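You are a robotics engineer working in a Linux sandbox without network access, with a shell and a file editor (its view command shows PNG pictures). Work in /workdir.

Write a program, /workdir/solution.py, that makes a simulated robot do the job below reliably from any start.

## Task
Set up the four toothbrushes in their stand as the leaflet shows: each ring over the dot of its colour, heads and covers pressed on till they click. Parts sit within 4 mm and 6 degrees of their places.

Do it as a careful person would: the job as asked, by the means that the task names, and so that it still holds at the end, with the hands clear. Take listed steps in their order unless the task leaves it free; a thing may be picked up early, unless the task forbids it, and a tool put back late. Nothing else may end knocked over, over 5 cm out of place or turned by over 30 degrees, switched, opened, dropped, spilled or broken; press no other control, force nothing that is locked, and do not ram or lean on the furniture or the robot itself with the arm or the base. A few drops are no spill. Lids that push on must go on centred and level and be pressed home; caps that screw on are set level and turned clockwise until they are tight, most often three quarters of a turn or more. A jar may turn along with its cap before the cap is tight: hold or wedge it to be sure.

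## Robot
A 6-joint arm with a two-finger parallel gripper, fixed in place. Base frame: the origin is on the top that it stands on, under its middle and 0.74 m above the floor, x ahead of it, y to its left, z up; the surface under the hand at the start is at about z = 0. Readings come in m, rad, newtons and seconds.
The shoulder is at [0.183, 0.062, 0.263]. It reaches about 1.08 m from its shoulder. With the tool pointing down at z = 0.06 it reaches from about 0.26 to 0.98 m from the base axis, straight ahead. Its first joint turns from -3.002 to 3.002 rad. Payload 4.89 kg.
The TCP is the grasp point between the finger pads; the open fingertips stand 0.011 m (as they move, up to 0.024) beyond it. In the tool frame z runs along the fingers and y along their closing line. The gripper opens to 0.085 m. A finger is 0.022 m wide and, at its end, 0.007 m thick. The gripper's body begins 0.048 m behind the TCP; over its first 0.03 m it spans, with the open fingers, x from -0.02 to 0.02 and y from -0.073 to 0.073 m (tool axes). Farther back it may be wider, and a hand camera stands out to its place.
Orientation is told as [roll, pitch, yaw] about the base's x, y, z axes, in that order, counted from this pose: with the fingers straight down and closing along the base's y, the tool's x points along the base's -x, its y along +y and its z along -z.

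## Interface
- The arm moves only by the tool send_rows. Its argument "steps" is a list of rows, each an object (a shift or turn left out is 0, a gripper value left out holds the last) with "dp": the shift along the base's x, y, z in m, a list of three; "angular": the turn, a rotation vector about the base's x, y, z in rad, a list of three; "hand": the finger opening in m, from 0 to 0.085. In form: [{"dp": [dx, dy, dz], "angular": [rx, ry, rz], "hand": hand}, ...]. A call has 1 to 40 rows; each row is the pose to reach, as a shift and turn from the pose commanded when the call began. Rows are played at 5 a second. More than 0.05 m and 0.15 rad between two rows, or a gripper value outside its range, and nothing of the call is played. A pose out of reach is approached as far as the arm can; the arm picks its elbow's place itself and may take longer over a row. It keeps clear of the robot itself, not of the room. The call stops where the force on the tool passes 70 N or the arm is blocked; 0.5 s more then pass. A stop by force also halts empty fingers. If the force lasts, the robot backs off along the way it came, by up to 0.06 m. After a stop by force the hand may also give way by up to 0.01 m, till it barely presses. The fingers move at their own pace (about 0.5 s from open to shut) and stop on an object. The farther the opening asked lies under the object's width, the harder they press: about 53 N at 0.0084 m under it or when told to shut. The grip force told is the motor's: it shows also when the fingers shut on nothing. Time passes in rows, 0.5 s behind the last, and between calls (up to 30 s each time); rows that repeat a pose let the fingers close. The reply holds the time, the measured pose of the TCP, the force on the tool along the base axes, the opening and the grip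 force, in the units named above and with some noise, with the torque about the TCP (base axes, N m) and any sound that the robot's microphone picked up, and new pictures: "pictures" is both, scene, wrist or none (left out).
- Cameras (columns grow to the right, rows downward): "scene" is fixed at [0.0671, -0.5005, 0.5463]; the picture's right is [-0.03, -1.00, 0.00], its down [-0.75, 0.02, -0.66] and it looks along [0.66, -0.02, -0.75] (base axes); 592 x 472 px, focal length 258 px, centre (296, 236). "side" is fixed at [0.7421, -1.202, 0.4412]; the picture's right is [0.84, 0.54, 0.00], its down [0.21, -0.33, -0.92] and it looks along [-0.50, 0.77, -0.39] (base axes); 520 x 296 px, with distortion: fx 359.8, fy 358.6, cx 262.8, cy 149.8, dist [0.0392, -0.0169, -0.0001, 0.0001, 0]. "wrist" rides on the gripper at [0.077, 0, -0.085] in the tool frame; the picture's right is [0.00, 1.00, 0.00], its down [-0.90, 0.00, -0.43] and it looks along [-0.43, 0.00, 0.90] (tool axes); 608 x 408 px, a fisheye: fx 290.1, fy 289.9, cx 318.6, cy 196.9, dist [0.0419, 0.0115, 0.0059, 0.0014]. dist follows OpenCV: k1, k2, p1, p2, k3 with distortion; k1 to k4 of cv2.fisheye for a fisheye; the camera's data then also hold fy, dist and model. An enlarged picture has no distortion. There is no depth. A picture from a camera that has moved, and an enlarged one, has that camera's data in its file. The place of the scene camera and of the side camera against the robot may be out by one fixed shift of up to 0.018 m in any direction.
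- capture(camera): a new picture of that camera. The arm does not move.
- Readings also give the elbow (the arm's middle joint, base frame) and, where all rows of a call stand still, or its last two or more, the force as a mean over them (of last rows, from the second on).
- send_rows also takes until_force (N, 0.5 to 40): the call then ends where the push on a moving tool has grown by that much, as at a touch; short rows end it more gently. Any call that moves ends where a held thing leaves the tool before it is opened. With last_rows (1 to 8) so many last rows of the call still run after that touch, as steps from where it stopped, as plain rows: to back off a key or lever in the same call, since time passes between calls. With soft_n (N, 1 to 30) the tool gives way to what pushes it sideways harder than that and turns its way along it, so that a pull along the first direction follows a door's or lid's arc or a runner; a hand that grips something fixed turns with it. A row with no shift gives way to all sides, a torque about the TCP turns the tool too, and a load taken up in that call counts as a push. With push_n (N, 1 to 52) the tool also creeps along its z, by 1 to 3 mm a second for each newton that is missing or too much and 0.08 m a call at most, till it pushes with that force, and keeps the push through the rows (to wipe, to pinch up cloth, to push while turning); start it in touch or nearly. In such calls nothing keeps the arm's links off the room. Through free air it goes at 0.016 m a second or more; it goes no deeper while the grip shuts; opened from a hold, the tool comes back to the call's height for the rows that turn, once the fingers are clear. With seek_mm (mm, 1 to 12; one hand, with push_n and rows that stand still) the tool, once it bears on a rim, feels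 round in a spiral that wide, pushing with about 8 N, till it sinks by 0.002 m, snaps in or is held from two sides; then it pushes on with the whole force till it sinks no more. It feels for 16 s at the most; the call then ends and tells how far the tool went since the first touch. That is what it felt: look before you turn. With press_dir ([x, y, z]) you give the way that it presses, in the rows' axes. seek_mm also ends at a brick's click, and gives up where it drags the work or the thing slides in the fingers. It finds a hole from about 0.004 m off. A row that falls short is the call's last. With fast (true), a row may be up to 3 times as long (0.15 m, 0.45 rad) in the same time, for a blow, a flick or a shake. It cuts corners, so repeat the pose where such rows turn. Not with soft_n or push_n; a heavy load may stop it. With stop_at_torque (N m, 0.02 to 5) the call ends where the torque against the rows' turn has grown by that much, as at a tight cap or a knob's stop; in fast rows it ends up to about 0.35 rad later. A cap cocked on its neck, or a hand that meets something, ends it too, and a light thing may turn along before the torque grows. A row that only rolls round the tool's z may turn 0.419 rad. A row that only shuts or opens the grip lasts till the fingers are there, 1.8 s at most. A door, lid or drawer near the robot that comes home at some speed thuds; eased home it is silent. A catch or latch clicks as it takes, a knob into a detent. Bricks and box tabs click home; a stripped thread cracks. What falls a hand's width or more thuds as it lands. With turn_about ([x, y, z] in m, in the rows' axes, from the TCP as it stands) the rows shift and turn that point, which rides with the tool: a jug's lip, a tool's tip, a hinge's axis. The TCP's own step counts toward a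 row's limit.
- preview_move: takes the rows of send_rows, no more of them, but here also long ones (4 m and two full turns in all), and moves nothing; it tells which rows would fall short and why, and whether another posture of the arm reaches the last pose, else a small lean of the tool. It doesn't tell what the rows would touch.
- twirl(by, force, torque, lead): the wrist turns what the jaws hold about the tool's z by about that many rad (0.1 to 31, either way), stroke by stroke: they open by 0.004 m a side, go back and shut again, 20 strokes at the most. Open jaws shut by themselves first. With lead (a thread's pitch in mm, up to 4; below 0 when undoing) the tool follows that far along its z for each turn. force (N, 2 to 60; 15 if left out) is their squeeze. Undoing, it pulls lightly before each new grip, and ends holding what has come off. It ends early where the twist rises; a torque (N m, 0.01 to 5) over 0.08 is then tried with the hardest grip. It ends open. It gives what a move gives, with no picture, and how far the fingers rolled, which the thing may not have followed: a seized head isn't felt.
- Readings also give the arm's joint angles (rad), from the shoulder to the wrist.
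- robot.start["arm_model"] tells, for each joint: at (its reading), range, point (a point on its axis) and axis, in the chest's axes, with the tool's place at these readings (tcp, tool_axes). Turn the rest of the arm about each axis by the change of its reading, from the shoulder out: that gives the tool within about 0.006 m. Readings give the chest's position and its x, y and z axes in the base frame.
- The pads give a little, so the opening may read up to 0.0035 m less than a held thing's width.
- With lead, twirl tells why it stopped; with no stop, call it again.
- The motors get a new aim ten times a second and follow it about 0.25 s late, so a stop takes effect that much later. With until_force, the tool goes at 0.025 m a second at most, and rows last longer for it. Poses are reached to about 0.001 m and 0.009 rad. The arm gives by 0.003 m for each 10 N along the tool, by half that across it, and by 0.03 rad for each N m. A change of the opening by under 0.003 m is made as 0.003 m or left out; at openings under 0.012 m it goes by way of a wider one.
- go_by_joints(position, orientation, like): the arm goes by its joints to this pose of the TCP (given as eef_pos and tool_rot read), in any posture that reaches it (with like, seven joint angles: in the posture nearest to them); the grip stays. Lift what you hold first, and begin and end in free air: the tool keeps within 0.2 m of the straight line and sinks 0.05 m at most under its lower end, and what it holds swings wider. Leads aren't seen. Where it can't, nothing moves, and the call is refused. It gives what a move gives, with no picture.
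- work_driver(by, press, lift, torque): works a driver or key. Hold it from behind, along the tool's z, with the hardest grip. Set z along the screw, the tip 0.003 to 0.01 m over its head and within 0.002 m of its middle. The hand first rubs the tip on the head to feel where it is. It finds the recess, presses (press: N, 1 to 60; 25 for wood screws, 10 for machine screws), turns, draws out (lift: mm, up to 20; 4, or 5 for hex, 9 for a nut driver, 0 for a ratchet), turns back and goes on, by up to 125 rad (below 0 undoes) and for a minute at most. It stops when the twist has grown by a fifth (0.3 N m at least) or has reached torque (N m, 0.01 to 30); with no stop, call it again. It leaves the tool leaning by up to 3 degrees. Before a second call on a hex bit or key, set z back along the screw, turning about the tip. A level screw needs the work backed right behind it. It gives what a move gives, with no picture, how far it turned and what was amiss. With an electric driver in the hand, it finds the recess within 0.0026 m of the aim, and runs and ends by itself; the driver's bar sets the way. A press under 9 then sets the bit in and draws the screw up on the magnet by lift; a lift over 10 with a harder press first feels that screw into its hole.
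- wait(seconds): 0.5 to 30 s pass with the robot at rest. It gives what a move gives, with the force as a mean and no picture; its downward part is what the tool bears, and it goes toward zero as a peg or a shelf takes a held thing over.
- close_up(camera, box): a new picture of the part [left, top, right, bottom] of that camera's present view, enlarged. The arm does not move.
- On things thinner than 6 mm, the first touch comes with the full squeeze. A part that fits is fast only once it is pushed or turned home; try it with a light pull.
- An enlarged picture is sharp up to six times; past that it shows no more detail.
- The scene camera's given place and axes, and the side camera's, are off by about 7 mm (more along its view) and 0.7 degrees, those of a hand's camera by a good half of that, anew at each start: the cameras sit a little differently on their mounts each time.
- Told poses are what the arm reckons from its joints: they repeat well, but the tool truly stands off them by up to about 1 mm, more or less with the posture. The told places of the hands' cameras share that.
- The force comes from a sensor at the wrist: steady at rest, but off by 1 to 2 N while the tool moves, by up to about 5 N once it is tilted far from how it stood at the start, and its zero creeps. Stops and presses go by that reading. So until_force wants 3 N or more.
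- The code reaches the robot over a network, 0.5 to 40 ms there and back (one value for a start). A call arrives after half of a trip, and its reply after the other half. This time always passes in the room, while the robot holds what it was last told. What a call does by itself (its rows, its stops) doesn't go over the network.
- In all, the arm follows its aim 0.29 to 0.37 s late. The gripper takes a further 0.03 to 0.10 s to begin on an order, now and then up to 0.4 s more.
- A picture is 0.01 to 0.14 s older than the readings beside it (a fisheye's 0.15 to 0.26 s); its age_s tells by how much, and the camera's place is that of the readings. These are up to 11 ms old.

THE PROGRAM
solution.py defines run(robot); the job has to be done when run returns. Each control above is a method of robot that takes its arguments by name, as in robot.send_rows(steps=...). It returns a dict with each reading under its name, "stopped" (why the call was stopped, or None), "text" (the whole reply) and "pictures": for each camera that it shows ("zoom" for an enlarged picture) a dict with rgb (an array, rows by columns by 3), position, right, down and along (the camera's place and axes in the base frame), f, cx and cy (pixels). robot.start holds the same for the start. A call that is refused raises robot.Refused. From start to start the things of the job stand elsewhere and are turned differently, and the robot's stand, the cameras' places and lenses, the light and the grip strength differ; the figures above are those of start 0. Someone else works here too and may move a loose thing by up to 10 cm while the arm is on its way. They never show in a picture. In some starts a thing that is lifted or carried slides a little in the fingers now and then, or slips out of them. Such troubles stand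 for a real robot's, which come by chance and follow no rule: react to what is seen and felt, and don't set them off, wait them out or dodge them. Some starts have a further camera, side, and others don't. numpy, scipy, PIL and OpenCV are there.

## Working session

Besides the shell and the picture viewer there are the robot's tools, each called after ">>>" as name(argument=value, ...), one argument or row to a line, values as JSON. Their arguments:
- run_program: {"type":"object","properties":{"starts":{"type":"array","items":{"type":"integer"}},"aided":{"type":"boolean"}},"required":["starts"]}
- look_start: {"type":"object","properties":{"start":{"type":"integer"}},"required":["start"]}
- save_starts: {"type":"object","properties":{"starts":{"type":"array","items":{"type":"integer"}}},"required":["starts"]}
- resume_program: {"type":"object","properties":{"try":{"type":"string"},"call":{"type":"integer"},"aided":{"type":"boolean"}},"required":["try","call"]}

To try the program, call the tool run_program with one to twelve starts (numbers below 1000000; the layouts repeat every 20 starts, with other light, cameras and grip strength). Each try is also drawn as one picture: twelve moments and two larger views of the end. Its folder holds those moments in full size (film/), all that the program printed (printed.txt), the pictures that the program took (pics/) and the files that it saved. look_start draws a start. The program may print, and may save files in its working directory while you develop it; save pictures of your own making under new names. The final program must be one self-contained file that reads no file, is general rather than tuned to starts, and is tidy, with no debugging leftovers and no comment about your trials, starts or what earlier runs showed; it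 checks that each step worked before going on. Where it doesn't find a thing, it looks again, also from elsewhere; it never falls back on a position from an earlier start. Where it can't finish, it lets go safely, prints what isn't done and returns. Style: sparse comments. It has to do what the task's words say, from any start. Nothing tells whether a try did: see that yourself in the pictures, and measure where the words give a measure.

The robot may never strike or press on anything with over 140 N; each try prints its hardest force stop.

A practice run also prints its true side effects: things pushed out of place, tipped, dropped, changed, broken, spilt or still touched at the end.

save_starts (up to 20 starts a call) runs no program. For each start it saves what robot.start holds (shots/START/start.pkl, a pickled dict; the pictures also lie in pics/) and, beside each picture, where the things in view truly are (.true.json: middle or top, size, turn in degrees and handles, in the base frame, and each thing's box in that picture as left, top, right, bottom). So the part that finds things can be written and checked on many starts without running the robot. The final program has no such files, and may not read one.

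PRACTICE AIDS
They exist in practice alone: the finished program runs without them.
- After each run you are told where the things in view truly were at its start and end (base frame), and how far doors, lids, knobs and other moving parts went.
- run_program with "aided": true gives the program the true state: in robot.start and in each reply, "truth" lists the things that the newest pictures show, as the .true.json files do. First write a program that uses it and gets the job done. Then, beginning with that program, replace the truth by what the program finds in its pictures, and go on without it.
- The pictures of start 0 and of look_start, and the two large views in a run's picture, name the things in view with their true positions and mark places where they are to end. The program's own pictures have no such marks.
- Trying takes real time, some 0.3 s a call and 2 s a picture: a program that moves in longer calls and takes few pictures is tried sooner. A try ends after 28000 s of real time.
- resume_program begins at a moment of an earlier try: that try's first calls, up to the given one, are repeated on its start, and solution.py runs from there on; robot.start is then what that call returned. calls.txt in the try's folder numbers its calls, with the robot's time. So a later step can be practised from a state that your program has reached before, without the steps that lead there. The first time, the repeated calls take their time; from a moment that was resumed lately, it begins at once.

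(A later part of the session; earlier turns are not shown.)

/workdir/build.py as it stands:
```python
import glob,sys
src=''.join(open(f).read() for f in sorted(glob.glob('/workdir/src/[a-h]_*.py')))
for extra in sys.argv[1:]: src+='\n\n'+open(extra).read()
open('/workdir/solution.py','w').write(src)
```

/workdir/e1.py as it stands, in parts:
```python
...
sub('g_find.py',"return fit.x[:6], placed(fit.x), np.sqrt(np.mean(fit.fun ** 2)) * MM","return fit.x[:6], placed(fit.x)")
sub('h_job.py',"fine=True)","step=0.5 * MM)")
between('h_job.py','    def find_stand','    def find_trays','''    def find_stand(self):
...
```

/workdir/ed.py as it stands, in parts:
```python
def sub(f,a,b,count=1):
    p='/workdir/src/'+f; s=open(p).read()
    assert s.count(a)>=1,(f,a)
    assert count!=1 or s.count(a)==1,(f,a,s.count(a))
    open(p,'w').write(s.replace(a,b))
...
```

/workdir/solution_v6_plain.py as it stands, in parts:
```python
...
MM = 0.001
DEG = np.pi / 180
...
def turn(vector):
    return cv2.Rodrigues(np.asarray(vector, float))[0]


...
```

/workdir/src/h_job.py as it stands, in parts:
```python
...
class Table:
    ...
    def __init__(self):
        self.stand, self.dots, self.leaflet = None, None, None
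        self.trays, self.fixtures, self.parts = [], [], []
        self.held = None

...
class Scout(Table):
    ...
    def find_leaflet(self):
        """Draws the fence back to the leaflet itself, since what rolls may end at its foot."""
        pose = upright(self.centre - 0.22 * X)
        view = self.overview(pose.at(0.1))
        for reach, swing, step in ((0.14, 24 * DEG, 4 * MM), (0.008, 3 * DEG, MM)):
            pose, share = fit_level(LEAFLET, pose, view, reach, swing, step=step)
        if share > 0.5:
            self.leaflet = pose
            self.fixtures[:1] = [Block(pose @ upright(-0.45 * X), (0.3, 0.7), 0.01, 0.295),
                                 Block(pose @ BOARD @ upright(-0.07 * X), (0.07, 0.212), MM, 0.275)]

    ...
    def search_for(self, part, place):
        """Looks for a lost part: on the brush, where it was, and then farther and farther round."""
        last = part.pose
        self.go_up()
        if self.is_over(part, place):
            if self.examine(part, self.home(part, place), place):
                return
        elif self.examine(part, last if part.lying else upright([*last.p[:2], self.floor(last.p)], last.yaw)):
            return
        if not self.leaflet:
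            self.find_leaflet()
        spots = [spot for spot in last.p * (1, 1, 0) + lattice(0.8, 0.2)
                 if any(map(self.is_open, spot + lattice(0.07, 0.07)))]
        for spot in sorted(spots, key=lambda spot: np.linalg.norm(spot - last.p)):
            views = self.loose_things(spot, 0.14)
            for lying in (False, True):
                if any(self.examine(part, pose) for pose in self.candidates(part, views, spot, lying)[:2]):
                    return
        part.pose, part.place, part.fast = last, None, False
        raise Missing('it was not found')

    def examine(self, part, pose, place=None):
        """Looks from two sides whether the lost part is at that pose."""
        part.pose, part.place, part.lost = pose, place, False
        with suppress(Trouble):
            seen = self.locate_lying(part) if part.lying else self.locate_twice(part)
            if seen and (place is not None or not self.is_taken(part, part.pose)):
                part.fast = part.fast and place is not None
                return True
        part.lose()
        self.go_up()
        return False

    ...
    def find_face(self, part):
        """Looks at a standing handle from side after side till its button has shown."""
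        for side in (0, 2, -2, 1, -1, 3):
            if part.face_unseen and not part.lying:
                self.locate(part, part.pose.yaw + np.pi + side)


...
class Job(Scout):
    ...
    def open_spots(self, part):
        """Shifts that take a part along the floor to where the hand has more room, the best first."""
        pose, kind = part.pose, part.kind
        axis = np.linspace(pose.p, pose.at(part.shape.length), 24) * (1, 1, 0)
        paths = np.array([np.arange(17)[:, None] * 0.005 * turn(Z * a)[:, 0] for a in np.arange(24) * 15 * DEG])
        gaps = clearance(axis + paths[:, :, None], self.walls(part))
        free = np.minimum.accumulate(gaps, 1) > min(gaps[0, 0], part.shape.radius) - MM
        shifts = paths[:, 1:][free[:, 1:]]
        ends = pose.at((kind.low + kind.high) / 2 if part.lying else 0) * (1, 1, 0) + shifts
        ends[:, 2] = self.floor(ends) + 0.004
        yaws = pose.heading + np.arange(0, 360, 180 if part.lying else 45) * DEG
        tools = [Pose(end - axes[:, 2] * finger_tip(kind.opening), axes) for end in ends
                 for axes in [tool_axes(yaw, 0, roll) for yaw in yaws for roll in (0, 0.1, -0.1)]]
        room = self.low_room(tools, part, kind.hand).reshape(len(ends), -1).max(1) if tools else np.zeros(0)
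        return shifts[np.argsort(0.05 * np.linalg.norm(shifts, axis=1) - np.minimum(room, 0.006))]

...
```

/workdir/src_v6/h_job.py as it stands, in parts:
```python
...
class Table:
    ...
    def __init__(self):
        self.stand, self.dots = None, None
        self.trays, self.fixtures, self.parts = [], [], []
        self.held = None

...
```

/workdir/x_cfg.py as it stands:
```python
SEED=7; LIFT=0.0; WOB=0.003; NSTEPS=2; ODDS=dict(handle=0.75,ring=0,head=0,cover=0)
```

>>> run_program(
  starts=[5,6,9,7,12,14],
  aided=true,
)

```text
start 5: the program ran to its end; ended at 713 s after 327 calls; force stops 0; side effects: none; picture: runs/052_start5/film.png
truly, at the start (base frame, m): toothbrush stand middle [0.42, -0.538, 0.018], turned 67.0 degrees; toothbrush handle middle [0.293, -0.918, 0.078], turned 90.0 degrees; blue marker ring middle [0.448, -0.861, 0.004], turned -123.0 degrees; toothbrush handle middle [0.294, -0.858, 0.078], turned 90.0 degrees; pink marker ring middle [0.369, -0.918, 0.008], turned 90.0 degrees; toothbrush handle middle [0.294, -0.798, 0.078], turned 90.0 degrees; green marker ring middle [0.37, -0.738, 0.008], turned 90.0 degrees; toothbrush handle middle [0.294, -0.738, 0.078], turned 90.0 degrees; orange marker ring middle [0.448, -0.756, 0.004], turned -2.0 degrees; sonic brush head middle [0.374, -0.35, 0.037], turned 90.0 degrees; travel cover middle [0.297, -0.35, 0.047], turned 90.0 degrees; sonic brush head middle [0.374, -0.29, 0.037], turned 90.0 degrees; travel cover middle [0.297, -0.29, 0.047], turned 90.0 degrees; sonic brush head middle [0.374, -0.23, 0.037], turned 90.0 degrees; travel cover middle [0.297, -0.23, 0.047], turned 90.0 degrees; sonic brush head middle [0.374, -0.17, 0.037], turned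 90.0 degrees
truly, at the end (base frame, m): toothbrush stand middle [0.42, -0.538, 0.018], turned 67.0 degrees; toothbrush handle middle [0.385, -0.621, 0.082], turned 67.0 degrees; blue marker ring middle [0.385, -0.621, 0.13], turned -156.0 degrees; toothbrush handle middle [0.409, -0.566, 0.082], turned 67.0 degrees; pink marker ring middle [0.409, -0.566, 0.13], turned 167.0 degrees; toothbrush handle middle [0.431, -0.511, 0.082], turned 94.0 degrees; green marker ring middle [0.431, -0.511, 0.13], turned 47.0 degrees; toothbrush handle middle [0.455, -0.456, 0.082], turned 67.0 degrees; orange marker ring middle [0.454, -0.456, 0.13], turned -53.0 degrees; sonic brush head middle [0.374, -0.35, 0.037], turned 90.0 degrees; travel cover middle [0.297, -0.35, 0.047], turned 90.0 degrees; sonic brush head middle [0.374, -0.29, 0.037], turned 90.0 degrees; travel cover middle [0.297, -0.29, 0.047], turned 90.0 degrees; sonic brush head middle [0.374, -0.23, 0.037], turned 90.0 degrees; travel cover middle [0.297, -0.23, 0.047], turned 90.0 degrees; sonic brush head middle [0.374, -0.17, 0.037], turned 90.0 degrees
NOT DONE: [('handle', 2, 'test drop')]
real 772 s, cpu 142 s, pictures 90

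start 6: the program ran to its end; ended at 1021 s after 431 calls; force stops 0; side effects: none; picture: runs/052_start6/film.png
truly, at the start (base frame, m): toothbrush stand middle [0.323, -0.565, 0.018], turned 133.0 degrees; toothbrush handle middle [0.297, -0.93, 0.078], turned 90.0 degrees; blue marker ring middle [0.355, -0.801, 0.008], turned 137.0 degrees; toothbrush handle middle [0.297, -0.87, 0.078], turned 90.0 degrees; pink marker ring middle [0.373, -0.93, 0.008], turned 90.0 degrees; toothbrush handle middle [0.297, -0.81, 0.078], turned 90.0 degrees; green marker ring middle [0.373, -0.75, 0.008], turned 90.0 degrees; toothbrush handle middle [0.297, -0.75, 0.078], turned 90.0 degrees; orange marker ring middle [0.451, -0.833, 0.004], turned -3.0 degrees; sonic brush head middle [0.374, -0.35, 0.037], turned 90.0 degrees; travel cover middle [0.297, -0.35, 0.047], turned 90.0 degrees; sonic brush head middle [0.374, -0.29, 0.037], turned 90.0 degrees; travel cover middle [0.297, -0.29, 0.047], turned 90.0 degrees; sonic brush head middle [0.374, -0.23, 0.037], turned 90.0 degrees; travel cover middle [0.297, -0.23, 0.047], turned 90.0 degrees; sonic brush head middle [0.374, -0.17, 0.037], turned 90.0 degrees
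truly, at the end (base frame, m): toothbrush stand middle [0.323, -0.565, 0.018], turned 133.0 degrees; toothbrush handle middle [0.384, -0.631, 0.082], turned 132.0 degrees; blue marker ring middle [0.383, -0.631, 0.13], turned 141.0 degrees; toothbrush handle middle [0.343, -0.588, 0.082], turned 133.0 degrees; pink marker ring middle [0.344, -0.588, 0.13], turned -116.0 degrees; toothbrush handle middle [0.302, -0.543, 0.082], turned 133.0 degrees; green marker ring middle [0.301, -0.544, 0.13], turned 132.0 degrees; toothbrush handle middle [0.262, -0.5, 0.082], turned 132.0 degrees; orange marker ring middle [0.262, -0.501, 0.13], turned 151.0 degrees; sonic brush head middle [0.374, -0.35, 0.037], turned 90.0 degrees; travel cover middle [0.297, -0.35, 0.047], turned 90.0 degrees; sonic brush head middle [0.374, -0.29, 0.037], turned 90.0 degrees; travel cover middle [0.297, -0.29, 0.047], turned 90.0 degrees; sonic brush head middle [0.374, -0.23, 0.037], turned 90.0 degrees; travel cover middle [0.297, -0.23, 0.047], turned 90.0 degrees; sonic brush head middle [0.374, -0.17, 0.037], turned 90.0 degrees
NOT DONE: []
real 1117 s, cpu 247 s, pictures 115

start 9: the program ran to its end; ended at 375 s after 212 calls; force stops 0; side effects: none; picture: runs/052_start9/film.png
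truly, at the start (base frame, m): toothbrush stand middle [0.398, -0.478, 0.018], turned -123.0 degrees; toothbrush handle middle [0.297, -0.88, 0.078], turned 90.0 degrees; blue marker ring middle [0.451, -0.74, 0.004], turned -39.0 degrees; toothbrush handle middle [0.297, -0.82, 0.078], turned 90.0 degrees; pink marker ring middle [0.373, -0.88, 0.008], turned 90.0 degrees; toothbrush handle middle [0.297, -0.76, 0.078], turned 90.0 degrees; green marker ring middle [0.373, -0.7, 0.008], turned 90.0 degrees; toothbrush handle middle [0.297, -0.7, 0.078], turned 90.0 degrees; orange marker ring middle [0.457, -0.785, 0.004], turned -166.0 degrees; sonic brush head middle [0.374, -0.3, 0.037], turned 90.0 degrees; travel cover middle [0.297, -0.3, 0.047], turned 90.0 degrees; sonic brush head middle [0.374, -0.24, 0.037], turned 90.0 degrees; travel cover middle [0.297, -0.24, 0.047], turned 90.0 degrees; sonic brush head middle [0.374, -0.18, 0.037], turned 90.0 degrees; travel cover middle [0.297, -0.18, 0.047], turned 90.0 degrees; sonic brush head middle [0.374, -0.12, 0.037], turned 90.0 degrees
truly, at the end (base frame, m): toothbrush stand middle [0.398, -0.478, 0.018], turned -123.0 degrees; toothbrush handle middle [0.349, -0.553, 0.082], turned -123.0 degrees; blue marker ring middle [0.447, -0.403, 0.13], turned 109.0 degrees; toothbrush handle middle [0.382, -0.504, 0.082], turned -122.0 degrees; pink marker ring middle [0.415, -0.454, 0.13], turned -102.0 degrees; toothbrush handle middle [0.415, -0.454, 0.082], turned -122.0 degrees; green marker ring middle [0.381, -0.504, 0.13], turned -82.0 degrees; toothbrush handle middle [0.447, -0.403, 0.082], turned -122.0 degrees; orange marker ring middle [0.349, -0.553, 0.13], turned -48.0 degrees; sonic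 brush head middle [0.374, -0.3, 0.037], turned 90.0 degrees; travel cover middle [0.297, -0.3, 0.047], turned 90.0 degrees; sonic brush head middle [0.374, -0.24, 0.037], turned 90.0 degrees; travel cover middle [0.297, -0.24, 0.047], turned 90.0 degrees; sonic brush head middle [0.374, -0.18, 0.037], turned 90.0 degrees; travel cover middle [0.297, -0.18, 0.047], turned 90.0 degrees; sonic brush head middle [0.374, -0.12, 0.037], turned 90.0 degrees
NOT DONE: []
real 392 s, cpu 33 s, pictures 63

start 7: the program ran to its end; ended at 4637 s after 1354 calls; force stops 0; side effects: tb handle3 on the floor; picture: runs/052_start7/film.png
truly, at the start (base frame, m): toothbrush stand middle [0.356, -0.527, 0.018], turned 50.0 degrees; toothbrush handle middle [0.297, -0.93, 0.078], turned 90.0 degrees; blue marker ring middle [0.354, -0.869, 0.008], turned -48.0 degrees; toothbrush handle middle [0.297, -0.87, 0.078], turned 90.0 degrees; pink marker ring middle [0.373, -0.93, 0.008], turned 90.0 degrees; toothbrush handle middle [0.297, -0.81, 0.078], turned 90.0 degrees; green marker ring middle [0.373, -0.75, 0.008], turned 90.0 degrees; toothbrush handle middle [0.297, -0.75, 0.078], turned 90.0 degrees; orange marker ring middle [0.445, -0.79, 0.004], turned -145.0 degrees; sonic brush head middle [0.374, -0.35, 0.037], turned 90.0 degrees; travel cover middle [0.297, -0.35, 0.047], turned 90.0 degrees; sonic brush head middle [0.374, -0.29, 0.037], turned 90.0 degrees; travel cover middle [0.297, -0.29, 0.047], turned 90.0 degrees; sonic brush head middle [0.374, -0.23, 0.037], turned 90.0 degrees; travel cover middle [0.297, -0.23, 0.047], turned 90.0 degrees; sonic brush head middle [0.374, -0.17, 0.037], turned 90.0 degrees
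truly, at the end (base frame, m): toothbrush stand middle [0.356, -0.527, 0.018], turned 50.0 degrees; toothbrush handle middle [0.297, -0.596, 0.082], turned 49.0 degrees; blue marker ring middle [0.298, -0.596, 0.13], turned -58.0 degrees; toothbrush handle middle [0.069, -0.694, 0.014], turned 174.0 degrees; pink marker ring middle [0.373, -0.93, 0.008], turned 90.0 degrees; toothbrush handle middle [0.375, -0.504, 0.082], turned 49.0 degrees; green marker ring middle [0.375, -0.504, 0.13], turned 10.0 degrees; toothbrush handle middle [1.161, -0.823, -0.726], turned 133.0 degrees; orange marker ring middle [0.445, -0.79, 0.004], turned -145.0 degrees; sonic brush head middle [0.374, -0.35, 0.037], turned 90.0 degrees; travel cover middle [0.297, -0.35, 0.047], turned 90.0 degrees; sonic brush head middle [0.374, -0.29, 0.037], turned 90.0 degrees; travel cover middle [0.297, -0.29, 0.047], turned 90.0 degrees; sonic brush head middle [0.374, -0.23, 0.037], turned 90.0 degrees; travel cover middle [0.297, -0.23, 0.047], turned 90.0 degrees; sonic brush head middle [0.374, -0.17, 0.037], turned 90.0 degrees
NOT DONE: [('handle', 1, 'it was not found'), ('ring', 1, 'None'), ('handle', 3, 'it was not found'), ('ring', 3, 'None')]
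real 5493 s, cpu 2388 s, pictures 380

start 12: the program ran to its end; ended at 538 s after 274 calls; force stops 0; side effects: none; picture: runs/052_start12/film.png
truly, at the start (base frame, m): toothbrush stand middle [0.302, -0.565, 0.018], turned 177.0 degrees; toothbrush handle middle [0.247, -0.88, 0.078], turned 90.0 degrees; blue marker ring middle [0.373, -0.705, 0.004], turned 138.0 degrees; toothbrush handle middle [0.247, -0.82, 0.078], turned 90.0 degrees; pink marker ring middle [0.323, -0.88, 0.008], turned 90.0 degrees; toothbrush handle middle [0.247, -0.76, 0.078], turned 90.0 degrees; green marker ring middle [0.323, -0.7, 0.008], turned 90.0 degrees; toothbrush handle middle [0.247, -0.7, 0.078], turned 90.0 degrees; orange marker ring middle [0.407, -0.748, 0.004], turned 169.0 degrees; sonic brush head middle [0.334, -0.308, 0.037], turned 94.0 degrees; travel cover middle [0.257, -0.314, 0.047], turned 94.0 degrees; sonic brush head middle [0.329, -0.248, 0.037], turned 94.0 degrees; travel cover middle [0.253, -0.254, 0.047], turned 94.0 degrees; sonic brush head middle [0.325, -0.188, 0.037], turned 94.0 degrees; travel cover middle [0.249, -0.194, 0.047], turned 94.0 degrees; sonic brush head middle [0.321, -0.129, 0.037], turned 94.0 degrees
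truly, at the end (base frame, m): toothbrush stand middle [0.302, -0.565, 0.018], turned 177.0 degrees; toothbrush handle middle [0.272, -0.565, 0.082], turned 178.0 degrees; blue marker ring middle [0.392, -0.571, 0.13], turned -124.0 degrees; toothbrush handle middle [0.332, -0.567, 0.082], turned 178.0 degrees; pink marker ring middle [0.332, -0.568, 0.13], turned -103.0 degrees; toothbrush handle middle [0.212, -0.561, 0.082], turned 179.0 degrees; green marker ring middle [0.272, -0.565, 0.13], turned -163.0 degrees; toothbrush handle middle [0.392, -0.571, 0.082], turned 177.0 degrees; orange marker ring middle [0.212, -0.561, 0.13], turned -84.0 degrees; sonic brush head middle [0.334, -0.308, 0.037], turned 94.0 degrees; travel cover middle [0.257, -0.314, 0.047], turned 94.0 degrees; sonic brush head middle [0.329, -0.248, 0.037], turned 94.0 degrees; travel cover middle [0.253, -0.254, 0.047], turned 94.0 degrees; sonic brush head middle [0.325, -0.188, 0.037], turned 94.0 degrees; travel cover middle [0.249, -0.194, 0.047], turned 94.0 degrees; sonic brush head middle [0.321, -0.129, 0.037], turned 94.0 degrees
NOT DONE: []
real 600 s, cpu 100 s, pictures 79

start 14: the program ran to its end; ended at 1388 s after 509 calls; force stops 0; side effects: none; picture: runs/052_start14/film.png
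truly, at the start (base frame, m): toothbrush stand middle [0.398, -0.538, 0.018], turned 124.0 degrees; toothbrush handle middle [0.297, -0.93, 0.078], turned 90.0 degrees; blue marker ring middle [0.456, -0.835, 0.004], turned -123.0 degrees; toothbrush handle middle [0.297, -0.87, 0.078], turned 90.0 degrees; pink marker ring middle [0.373, -0.93, 0.008], turned 90.0 degrees; toothbrush handle middle [0.297, -0.81, 0.078], turned 90.0 degrees; green marker ring middle [0.373, -0.75, 0.008], turned 90.0 degrees; toothbrush handle middle [0.297, -0.75, 0.078], turned 90.0 degrees; orange marker ring middle [0.389, -0.792, 0.008], turned 148.0 degrees; sonic brush head middle [0.374, -0.35, 0.037], turned 90.0 degrees; travel cover middle [0.297, -0.35, 0.047], turned 90.0 degrees; sonic brush head middle [0.374, -0.29, 0.037], turned 90.0 degrees; travel cover middle [0.297, -0.29, 0.047], turned 90.0 degrees; sonic brush head middle [0.374, -0.23, 0.037], turned 90.0 degrees; travel cover middle [0.297, -0.23, 0.047], turned 90.0 degrees; sonic brush head middle [0.374, -0.17, 0.037], turned 90.0 degrees
truly, at the end (base frame, m): toothbrush stand middle [0.398, -0.538, 0.018], turned 124.0 degrees; toothbrush handle middle [0.448, -0.613, 0.082], turned 123.0 degrees; blue marker ring middle [0.448, -0.613, 0.13], turned -78.0 degrees; toothbrush handle middle [0.415, -0.563, 0.082], turned 123.0 degrees; pink marker ring middle [0.416, -0.563, 0.13], turned 143.0 degrees; toothbrush handle middle [0.381, -0.514, 0.082], turned 124.0 degrees; green marker ring middle [0.381, -0.514, 0.13], turned 115.0 degrees; toothbrush handle middle [0.347, -0.463, 0.082], turned 123.0 degrees; orange marker ring middle [0.347, -0.463, 0.13], turned 121.0 degrees; sonic brush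 head middle [0.374, -0.35, 0.037], turned 90.0 degrees; travel cover middle [0.297, -0.35, 0.047], turned 90.0 degrees; sonic brush head middle [0.374, -0.29, 0.037], turned 90.0 degrees; travel cover middle [0.297, -0.29, 0.047], turned 90.0 degrees; sonic brush head middle [0.374, -0.23, 0.037], turned 90.0 degrees; travel cover middle [0.297, -0.23, 0.047], turned 90.0 degrees; sonic brush head middle [0.374, -0.17, 0.037], turned 90.0 degrees
NOT DONE: []
real 1623 s, cpu 489 s, pictures 151
```

```bash
cd /workdir; python3 summ.py 052 | cut -c1-170
```

```text
== 052_start5
30 [handle 3] LET GO handle row 2 [ 346.9 -642.3  183.9]
31 [handle 3] Dropped('test drop')
71 [handle 3] slid 0.0773
98 [handle 2] LET GO handle row 9 [ 430.5 -510.1  172.6]
99 [handle 2] Dropped('test drop')
125 [handle 1] LET GO handle row 6 [ 393.2 -601.7  175.1]
126 [handle 1] Dropped('test drop')
186 [handle 1] slid 0.0774
229 [handle 0] LET GO handle row 10 [ 384.1 -619.1  176.2]
230 [handle 0] Dropped('test drop')
   handle 3: fit_on×2 carry×2 review×1 search_for×1 stand_up×1 park×1
   handle 2: fit_on×2 review×1 search_for×1
   handle 1: fit_on×2 carry×2 review×1 search_for×1 stand_up×1 park×2
   handle 0: fit_on×2 review×1 search_for×1
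== 052_start6
30 [handle 3] LET GO handle row 2 [ 282.1 -640.5  183.1]
31 [handle 3] Dropped('test drop')
84 [handle 3] Trouble('it is not where it was')
178 [handle 1] LET GO handle row 6 [ 310.7 -633.7  179.1]
179 [handle 1] Dropped('test drop')
280 [handle 0] LET GO handle row 9 [ 350.9 -642.3  179.1]
281 [handle 0] Dropped('test drop')
   handle 3: fit_on×3 carry×2 review×2 search_for×2 stand_up×2 park×2 twist×2
   handle 1: fit_on×2 carry×2 review×1 search_for×1 stand_up×1 park×2
   handle 0: fit_on×2 carry×2 review×1 search_for×1 stand_up×1 park×1
== 052_start7
30 [handle 3] LET GO handle row 3 [ 355.  -603.2  181.8]
31 [handle 3] Dropped('test drop')
450 [handle 3] Trouble('the arm could not get there')
567 [handle 3] Missing('it was not found')
605 [handle 1] LET GO handle row 4 [ 300.1 -715.8  230.1]
606 [handle 1] Dropped('test drop')
1140 [handle 1] Missing('it was not found')
1199 [bluering 0] Trouble('the arm could not get there')
1222 [bluering 0] Trouble('the arm could not get there')
1245 [bluering 0] Trouble('the arm could not get there')
1267 [bluering 0] Trouble('the arm could not get there')
1290 [bluering 0] Trouble('the arm could not get there')
1313 [bluering 0] Trouble('the arm could not get there')
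   handle 3: fit_on×2 review×2 search_for×1
   handle 1: fit_on×2 review×2 search_for×1
   bluering 0: fit_on×7 review×6
== 052_start9
32 [handle 0] LET GO handle row 15 [ 417.3 -460.5  176.9]
33 [handle 0] Dropped('test drop')
   handle 0: fit_on×2 carry×2 review×1 search_for×1
== 052_start12
30 [handle 0] LET GO handle row 7 [ 344.1 -613.3  179.2]
31 [handle 0] Dropped('test drop')
84 [handle 3] LET GO handle row 11 [ 212.2 -560.9  175.4]
85 [handle 3] Dropped('test drop')
111 [handle 1] LET GO handle row 7 [ 297.  -633.1  178.6]
112 [handle 1] Dropped('test drop')
   handle 0: fit_on×2 carry×2 review×1 search_for×1
   handle 3: fit_on×2 review×1 search_for×1
   handle 1: fit_on×2 carry×2 review×1 search_for×1 stand_up×1 park×1
== 052_start14
30 [handle 3] LET GO handle row 3 [ 321.3 -606.6  181.4]
31 [handle 3] Dropped('test drop')
144 [handle 2] LET GO handle row 8 [ 380.5 -513.8  174.1]
145 [handle 2] Dropped('test drop')
213 [handle 1] LET GO handle row 5 [ 324.7 -650.3  183.1]
214 [handle 1] Dropped('test drop')
321 [handle 1] slid 0.0032
357 [handle 0] LET GO handle row 3 [ 312.6 -772.9  187.8]
358 [handle 0] Dropped('test drop')
   handle 3: fit_on×2 carry×2 review×1 search_for×1 stand_up×1 park×1
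   handle 2: fit_on×2 carry×2 review×1 search_for×1 stand_up×1 park×1
   handle 1: fit_on×2 carry×2 review×1 search_for×1 stand_up×1 park×1
   handle 0: fit_on×2 carry×2 review×1 search_for×1 stand_up×1 park×1
```

```bash
cd /workdir; awk '$1>=96 && $1<=124' runs/052_start5/trace.txt | grep -v ' \. ' | cut -c1-170 | head -70; echo ......; awk '$1>=300' runs/052_start5/trace.txt | grep -v ' \. ' | grep -v 'fit ring' | cut -c1-150 | grep -n -i 'install\|button\|twist\|fit handle' | head -40
```

```text
 97    > put handle 2
 98     > carry handle 2
 98      > best_turn handle
 98       = 0.0000
 98      LET GO handle row 9 [ 430.5 -510.1  172.6]
 99      ! Dropped('test drop')
 99     ! Dropped('test drop')
 99    ! Dropped('test drop')
 99   > recover handle 2 test drop
101    > review
104     picture 31
104     > fit_slab <<run_path>.Shape object at 0x7f86eb352900> 
104      fit stand [ 419.1 -537.3   -0.7] yaw -22.4 tilt 0.0 share 0.91 | err [-0.9  0.7 -0.7] yaw 0.6 (tilt 0)
104      fit stand [ 419.1 -537.3   -0.7] yaw -22.4 tilt 0.0 share 0.91 | err [-0.9  0.7 -0.7] yaw 0.6 (tilt 0)
104      = [ 419.1 -537.3   -0.7] yaw -22.4 tilt 0.0
106     picture 32
106     > fit_slab <<run_path>.Shape object at 0x7f86eb39f4d0> 
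106      fit tray [ 330.7 -827.2   -0. ] yaw 0.5 tilt 0.0 share 0.47 
106      fit tray [ 330.7 -827.2   -0. ] yaw 0.6 tilt 0.0 share 0.47 
106      fit tray [ 329.9 -727.5    0. ] yaw 0.4 tilt 0.0 share 0.21 
106      = [ 330.7 -827.2   -0. ] yaw 0.5 tilt 0.0
108     picture 33
108     > fit_slab <<run_path>.Shape object at 0x7f86eb39f4d0> 
108      fit tray [ 334.1 -258.9   -0. ] yaw 0.6 tilt 0.0 share 0.48 
108      fit tray [ 334.1 -258.9   -0. ] yaw 0.6 tilt 0.0 share 0.48 
108      fit tray [ 333.3 -154.4   -0. ] yaw 0.3 tilt 0.0 share 0.16 
108      = [ 334.1 -258.9   -0. ] yaw 0.6 tilt 0.0
108     > find_rings
111      picture 34
114      picture 35
114      > candidates bluering ['', ''] [ 390.  -825.3    0. ]
114       fit ring [ 447.7 -858.4   -0. ] yaw -0.0 tilt 0.0 share 0.66 | err [-0.3  2.6  0.1] yaw -147.0 (tilt 0)
114       fit ring [ 447.7 -858.4   -0. ] yaw -0.0 tilt 0.0 share 0.66 | err [-0.3  2.6  0.1] yaw -147.0 (tilt 0)
114       = ['[ 447.7 -858.4   -0. ] yaw -0.0 tilt 0.0', '[ 447.7 -858.4   -0. ] yaw -0.0 tilt 0.0']
114      > candidates pinkring ['', ''] [ 390.  -825.3    0. ]
114       fit ring [ 370.4 -916.5    4.4] yaw 0.0 tilt 0.0 share 0.53 | err [1.4 1.5 0.5] yaw 0.0 (tilt 0)
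114       fit ring [ 370.4 -916.5    4.4] yaw 0.0 tilt 0.0 share 0.53 | err [1.4 1.5 0.5] yaw 0.0 (tilt 0)
114       = ['[ 370.4 -916.5    4.4] yaw 0.0 tilt 0.0', '[ 370.4 -916.5    4.4] yaw 0.0 tilt 0.0']
114      > candidates greenring ['', ''] [ 390.  -825.3    0. ]
114       fit ring [ 368.9 -737.4    4.4] yaw 0.0 tilt 0.0 share 0.65 | err [-1.1  0.6  0.5] yaw 0.0 (tilt 0)
114       fit ring [ 368.9 -737.4    4.4] yaw 0.0 tilt 0.0 share 0.65 | err [-1.1  0.6  0.5] yaw 0.0 (tilt 0)
114       = ['[ 368.9 -737.4    4.4] yaw 0.0 tilt 0.0', '[ 368.9 -737.4    4.4] yaw 0.0 tilt 0.0']
114      > candidates orangering ['', ''] [ 390.  -825.3    0. ]
114       fit ring [ 446.8 -754.4   -0. ] yaw 0.0 tilt 0.0 share 0.54 | err [-1.2  1.6  0.1] yaw 92.0 (tilt 0)
114       fit ring [ 446.8 -754.4   -0. ] yaw 0.0 tilt 0.0 share 0.54 | err [-1.2  1.6  0.1] yaw 92.0 (tilt 0)
114       = ['[ 446.8 -754.4   -0. ] yaw 0.0 tilt 0.0', '[ 446.8 -754.4   -0. ] yaw 0.0 tilt 0.0']
114   > fit_on handle 2
114    > search_for handle 2
115     > examine handle 2
115      > locate_twice handle
115       > locate handle 0.5000
117        picture 36
117        fit handle [ 430.7 -509.9    7.4] yaw -22.4 tilt 0.2 share 0.70 | err [-0.2  0.9 -1.1] yaw -26.4 (tilt 0)
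117        button None 
117        = True
117       > locate handle -1.2000
119        picture 37
119        fit handle [ 430.6 -509.6    7.4] yaw -22.3 tilt 0.0 share 0.66 | err [-0.4  1.3 -1.1] yaw -26.3 (tilt 0)
119        button None 
119        = True
119       = True
119      = True
119  > install handle 1
119   > fit_on handle 1
119    > pick handle
119     > plan_grip handle
119      = grip [  0.   0. 110.] [-150.    0.    0.]
120     > confirm handle
120      > locate handle
121       picture 38
......
4:302      fit handle [ 408.6 -564.7    7.3] yaw -22.8 tilt 0.1 share 0.73 | err [-0.4  1.4 -1.2] yaw 0.2 (tilt 0)
5:302      button -22.7 err 0.3
11:303  > install handle 0
12:303  > install bluering 0
30:312       fit handle [ 384.8 -620.4    7.3] yaw -22.3 tilt 0.2 share 0.70 | err [-0.1  0.7 -1.2] yaw 0.7 (tilt 0)
39:321      fit handle [ 384.3 -620.4    7.4] yaw -22.4 tilt 0.2 share 0.67 | err [-0.5  0.7 -1.1] yaw 0.6 (tilt 0)
40:321      button -21.4 err 1.6
```

```bash
cd /workdir; awk '$1>=1188 && $1<=1224' runs/052_start7/trace.txt | cut -c1-150 | grep -v 'fit \|picture' | head -70; echo; awk '$1>=605 && $1<=1140' runs/052_start7/trace.txt | grep 'NEW\|leaflet\|examine\|locate_lying' | cut -c1-170 | head -40
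```

```text
1188      . 5 rows [ 374.6 -504.   151.4] F [ 0.3 -0.3  0.9] w 18.3  stopped in row 5: the force on the tool changed by as much as was aske
1188      = True
1188    > release
1189     . 3 rows [ 374.6 -504.   151.4] F [ 0.1 -0.9 -0.3] w 28.5  
1190     . 4 rows [ 374.7 -503.6  191.6] F [ 0.7 -0.6 -0.5] w 28.5  
1190    > check_handle 2
1190     > locate handle None
1191      button -41.4 err -0.4
1191      = True
1191    > confirm greenring
1191     > locate greenring
1192      = True
1192  > install pinkring 1
1192  > install handle 0
1192  > install bluering 0
1192   > fit_on bluering 0
1192    > pick bluering
1192     > plan_grip bluering
1192      = grip [-2.6  1.5 25.6] [150.   0.   0.]
1193     . 23 rows [ 356.2 -585.5  242.7] F [ 0.6 -0.8 -0.3] w 28.5  
1194     . 25 rows [ 350.5 -849.3  241.8] F [ 0.6 -0.9 -0.3] w 28.5  
1195     . 6 rows [ 350.3 -851.3  243.1] F [ 0.6 -0.2 -0.1] w 28.5  
1195     > sidestep
1196      . 6 rows [ 350.9 -851.7  242.2] F [ 0.6  0.  -0.4] w 28.5  
1197     . 6 rows [ 350.4 -853.4  242.3] F [ 0.7 -0.7 -0.4] w 28.5  
1198     . 8 rows [ 349.6 -852.4  251.5] F [ 1.  -0.8 -0.4] w 28.5  
1199     . 6 rows [ 348.7 -852.7  250.4] F [ 0.7 -0.4 -0.4] w 28.5  
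1199     ! Trouble('the arm could not get there')
1199    ! Trouble('the arm could not get there')
1199   > recover bluering 0 the arm could not get there
1199    > review
1200     . 26 rows [ 383.9 -559.2  254.4] F [ 0.2 -1.5 -0.6] w 85.0  
1201     . 10 rows [ 397.6 -527.   255.5] F [ 0.1 -1.4  0. ] w 85.0  
1202     > fit_slab <<run_path>.Shape object at 0x7f8cac166900> 
1202      = [ 355.3 -526.6    0. ] yaw -40.0 tilt 0.0
1203     . 11 rows [ 370.5 -818.3  229.8] F [ 1.  -0.6  0.4] w 85.0  
1204     > fit_slab <<run_path>.Shape object at 0x7f8cac1b34d0> 
1204      = [ 334.7 -839.8   -0. ] yaw 0.3 tilt 0.0
1205     . 19 rows [ 377.  -260.6  230.7] F [ 0.8 -1.   0. ] w 85.0  
1206     > fit_slab <<run_path>.Shape object at 0x7f8cac1b34d0> 
1206      = [ 334.4 -259.5   -0. ] yaw 0.4 tilt 0.0
1206     > find_rings
1207      . 14 rows [ 435.6 -768.2  231.9] F [ 0.8 -0.6 -0.5] w 85.0  
1208      . 3 rows [ 436.4 -768.7  219. ] F [ 0.5 -1.   0.4] w 85.0  
1210      . 21 rows [ 394.8 -867.   232.4] F [1.  0.2 0.5] w 85.0  
1211      . 3 rows [ 394.3 -866.   218.4] F [ 1.  -0.3  1.1] w 85.0  
1212      > candidates bluering ['', ''] [ 394.1 -838.3   -0. ]
1212       = ['[ 353.9 -868.6    4.4] yaw -0.0 tilt 0.0', '[ 353.9 -868.6    4.4] yaw -0.0 tilt 0.0']
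1212      > candidates pinkring ['', ''] [ 394.1 -838.3   -0. ]
1212       = ['[ 373.  -929.4    4.4] yaw 0.0 tilt 0.0', '[ 373.  -929.4    4.4] yaw 0.0 tilt 0.0']
1212      > candidates orangering ['', ''] [ 394.1 -838.3   -0. ]
1212       = ['[ 444.9 -788.8    0. ] yaw -0.0 tilt 0.0', '[ 444.9 -788.8    0. ] yaw -0.0 tilt 0.0']
1212    > check_handle 0 2.4433
1212     > locate handle 2.4433
1213      . 28 rows [ 311.8 -630.8  231.6] F [ 0.5 -1.3 -0.1] w 85.0  
1214      . 22 rows [ 304.3 -602.   232.3] F [ 0.4 -1.3 -1.1] w 85.0  
1215      . 4 rows [ 304.6 -600.9  208. ] F [ 0.8 -0.9 -0.6] w 85.0  
1216      button -39.6 err 1.4
1216      = True
1216   > fit_on bluering 0
1216    > pick bluering
1216     > plan_grip bluering
1216      = grip [ 1.5  2.6 25.6] [-120.    0.    0.]
1217     . 22 rows [ 351.2 -848.   241.9] F [ 0.8 -0.7 -0.3] w 27.7  
1218     . 6 rows [ 351.2 -849.8  242.8] F [ 0.8 -0.8 -0.4] w 27.7  
1218     > sidestep
1219      . 6 rows [ 350.9 -851.6  243.1] F [ 1.3 -1.  -0.6] w 27.7  
1220     . 6 rows [ 351.6 -852.5  241.9] F [ 0.9 -0.4  0. ] w 27.7  
1221     . 8 rows [ 350.9 -851.3  251.3] F [ 0.7 -0.6 -0.9] w 27.7  
1222     . 6 rows [ 351.4 -851.7  250.4] F [ 0.9 -0.9 -0.2] w 27.7  

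606      NEW toothbrush handle [  69. -694.   14.] 174.0 90
620     > examine handle
633     > examine handle
640     > examine handle
640      > locate_lying handle
647     > examine handle
647      > locate_lying handle
660     > examine handle
673     > examine handle
677     > examine handle
681     > examine handle
681      > locate_lying handle
688     > examine handle
688      > locate_lying handle
701     > examine handle
701      > locate_lying handle
714     > examine handle
721     > examine handle
721      > locate_lying handle
729     > examine handle
729      > locate_lying handle
744     > examine handle
751     > examine handle
770     > examine handle
770      > locate_lying handle
777     > examine handle
777      > locate_lying handle
790     > examine handle
790      > locate_lying handle
800     > examine handle
800      > locate_lying handle
813     > examine handle
813      > locate_lying handle
825     > examine handle
825      > locate_lying handle
844     > examine handle
851     > examine handle
851      > locate_lying handle
861     > examine handle
861      > locate_lying handle
```

```bash
cd /workdir; grep -n 'leaflet' runs/052_start7/trace.txt | cut -c1-170 | head; ls runs/052_start7/film; cat pv.py
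```

```text
167: 51     > find_leaflet
170: 53      fit leaflet [  95.6 -583.1    0. ] yaw -1.6 tilt 0.0 share 0.85 
171: 53      fit leaflet [  95.6 -583.1    0. ] yaw -1.6 tilt 0.0 share 0.85 
00_0s.png
01_65s.png
02_174s.png
03_375s.png
04_670s.png
05_1077s.png
06_1690s.png
07_2099s.png
08_2597s.png
09_3201s.png
10_4375s.png
11_4637s.png
import sys,glob,cv2,numpy as np
rows=[]
for a in sys.argv[1:]:
    run,ids=a.split(':'); ims=[]
    for i in ids.split(','):
        f=glob.glob(f'/workdir/runs/{run}/pics/{int(i):03d}_*.png')[0]; im=cv2.resize(cv2.imread(f),(300,300),interpolation=cv2.INTER_AREA)
        cv2.putText(im,f'{run[-3:]} {i}',(3,18),0,0.6,(0,255,0),2); ims.append(im)
    rows.append(np.hstack(ims))
w=max(r.shape[1] for r in rows)
cv2.imwrite('/workdir/v/a.png',np.vstack([np.pad(r,((0,0),(0,w-r.shape[1]),(0,0))) for r in rows]))
```

View /workdir/runs/052_start7/film.png

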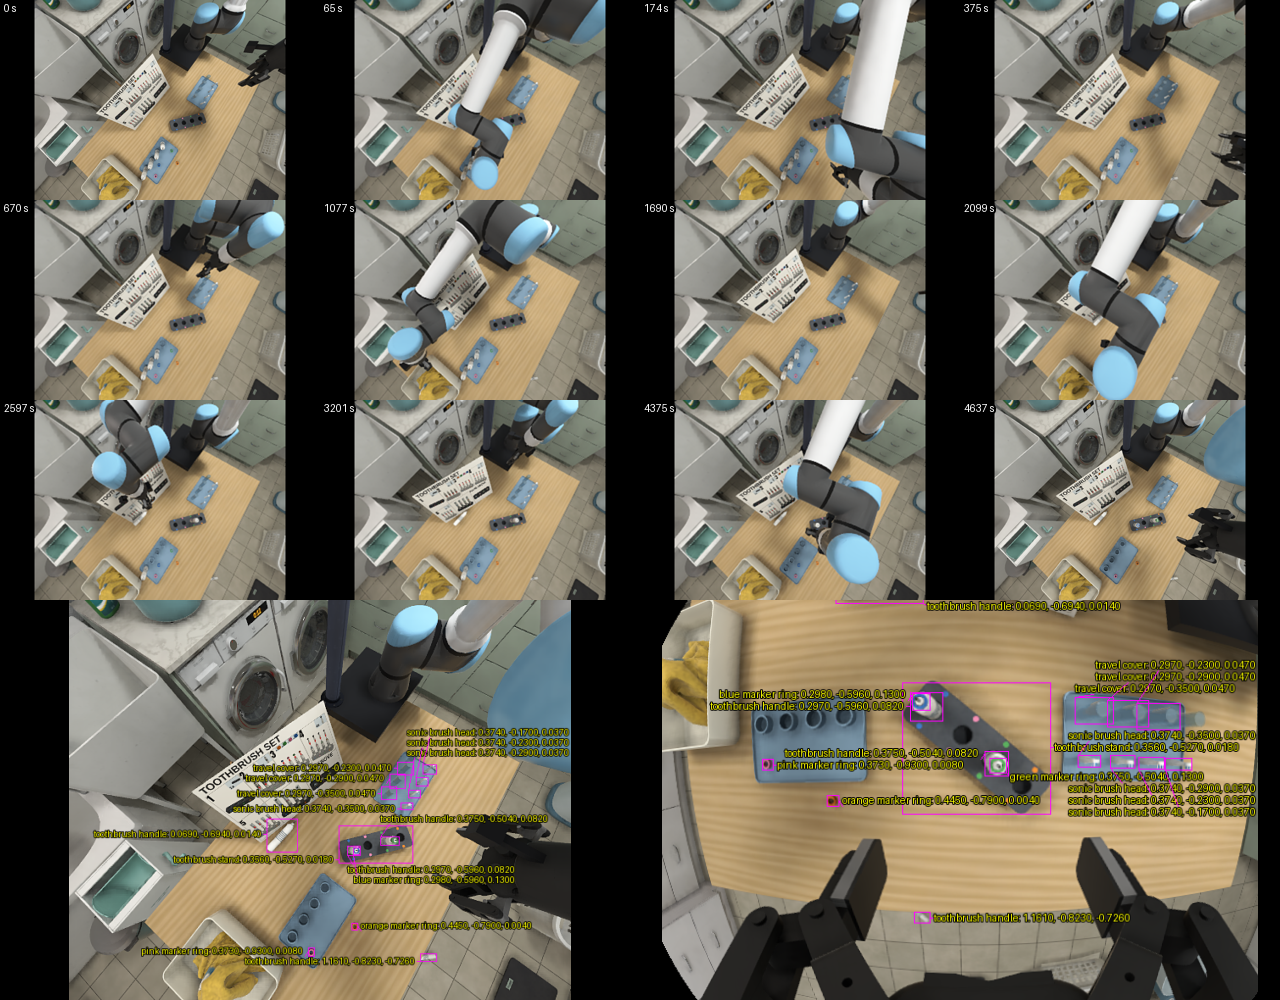

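```bash
cd /workdir; cat > /tmp/e.py <<'EOF'
from ed import *
sub('h_job.py',"""        if not self.leaflet:
            self.find_leaflet()
""","""        self.find_leaflet()
""")
sub('h_job.py',"""            self.leaflet = pose
""","")
sub('h_job.py',"self.stand, self.dots, self.leaflet = None, None, None","self.stand, self.dots = None, None")
sub('h_job.py',"""                part.fast = part.fast and place is not None
                return True
""","""                part.fast = part.fast and place is not None
                self.find_face(part)
                return True
""")
sub('h_job.py',"""        paths = np.array([np.arange(17)[:, None] * 0.005 * turn(Z * a)[:, 0] for a in np.arange(24) * 15 * DEG])
""","""        ways = np.r_[0:50:5, 50:190:10][:, None] * MM
        paths = np.array([ways * turn(Z * a)[:, 0] for a in pose.heading + np.arange(24) * 15 * DEG])
""")
EOF
./go.sh; time python3 mc.py 24 stand
```

```text
built
stand Counter({'dS': 12, 'S': 4, 'dlS': 2, 'dddddlS': 2, 'lS': 2, 'ddlS': 1, 'dddddS': 1})
real	1m59.268s
user	3m47.303s
sys	0m3.469s
```

```bash
cd /workdir; time python3 mc.py 36 tray,leaf
```

```text
tray Counter({'S': 16, 'lS': 11, 'lS!': 6, 'ddddddddSTUCK': 3})
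leaf Counter({'dS': 28, 'lS': 4, 'dlS': 2, 'S': 1, 'dlS!': 1})
('tray', 'ddddddddSTUCK', (10, 'tray', 11), array([ 332., -827.]))
('tray', 'ddddddddSTUCK', (10, 'tray', 23), array([ 343., -824.]))
('tray', 'ddddddddSTUCK', (4, 'tray', 30), array([ 349., -871.]))
real	4m16.604s
user	8m16.235s
sys	0m8.104s
```

```bash
cd /workdir; echo "SEED=11; LIFT=0.3; WOB=0.003; NSTEPS=4; ODDS=dict(handle=0,ring=0.25,head=0.25,cover=0.25)" > x_cfg.py
cat > x_quick.py <<'EOF'
_search_for=Job.search_for
def _search2(s,part,place):
    try: return _search_for(s,part,place)
    except Missing: part.tries-=6; raise
Job.search_for=_search2
EOF
python3 build.py dbg.py x_cfg.py x_drop.py x_quick.py && python3 -c "import solution" && echo built
```

```text
built
```

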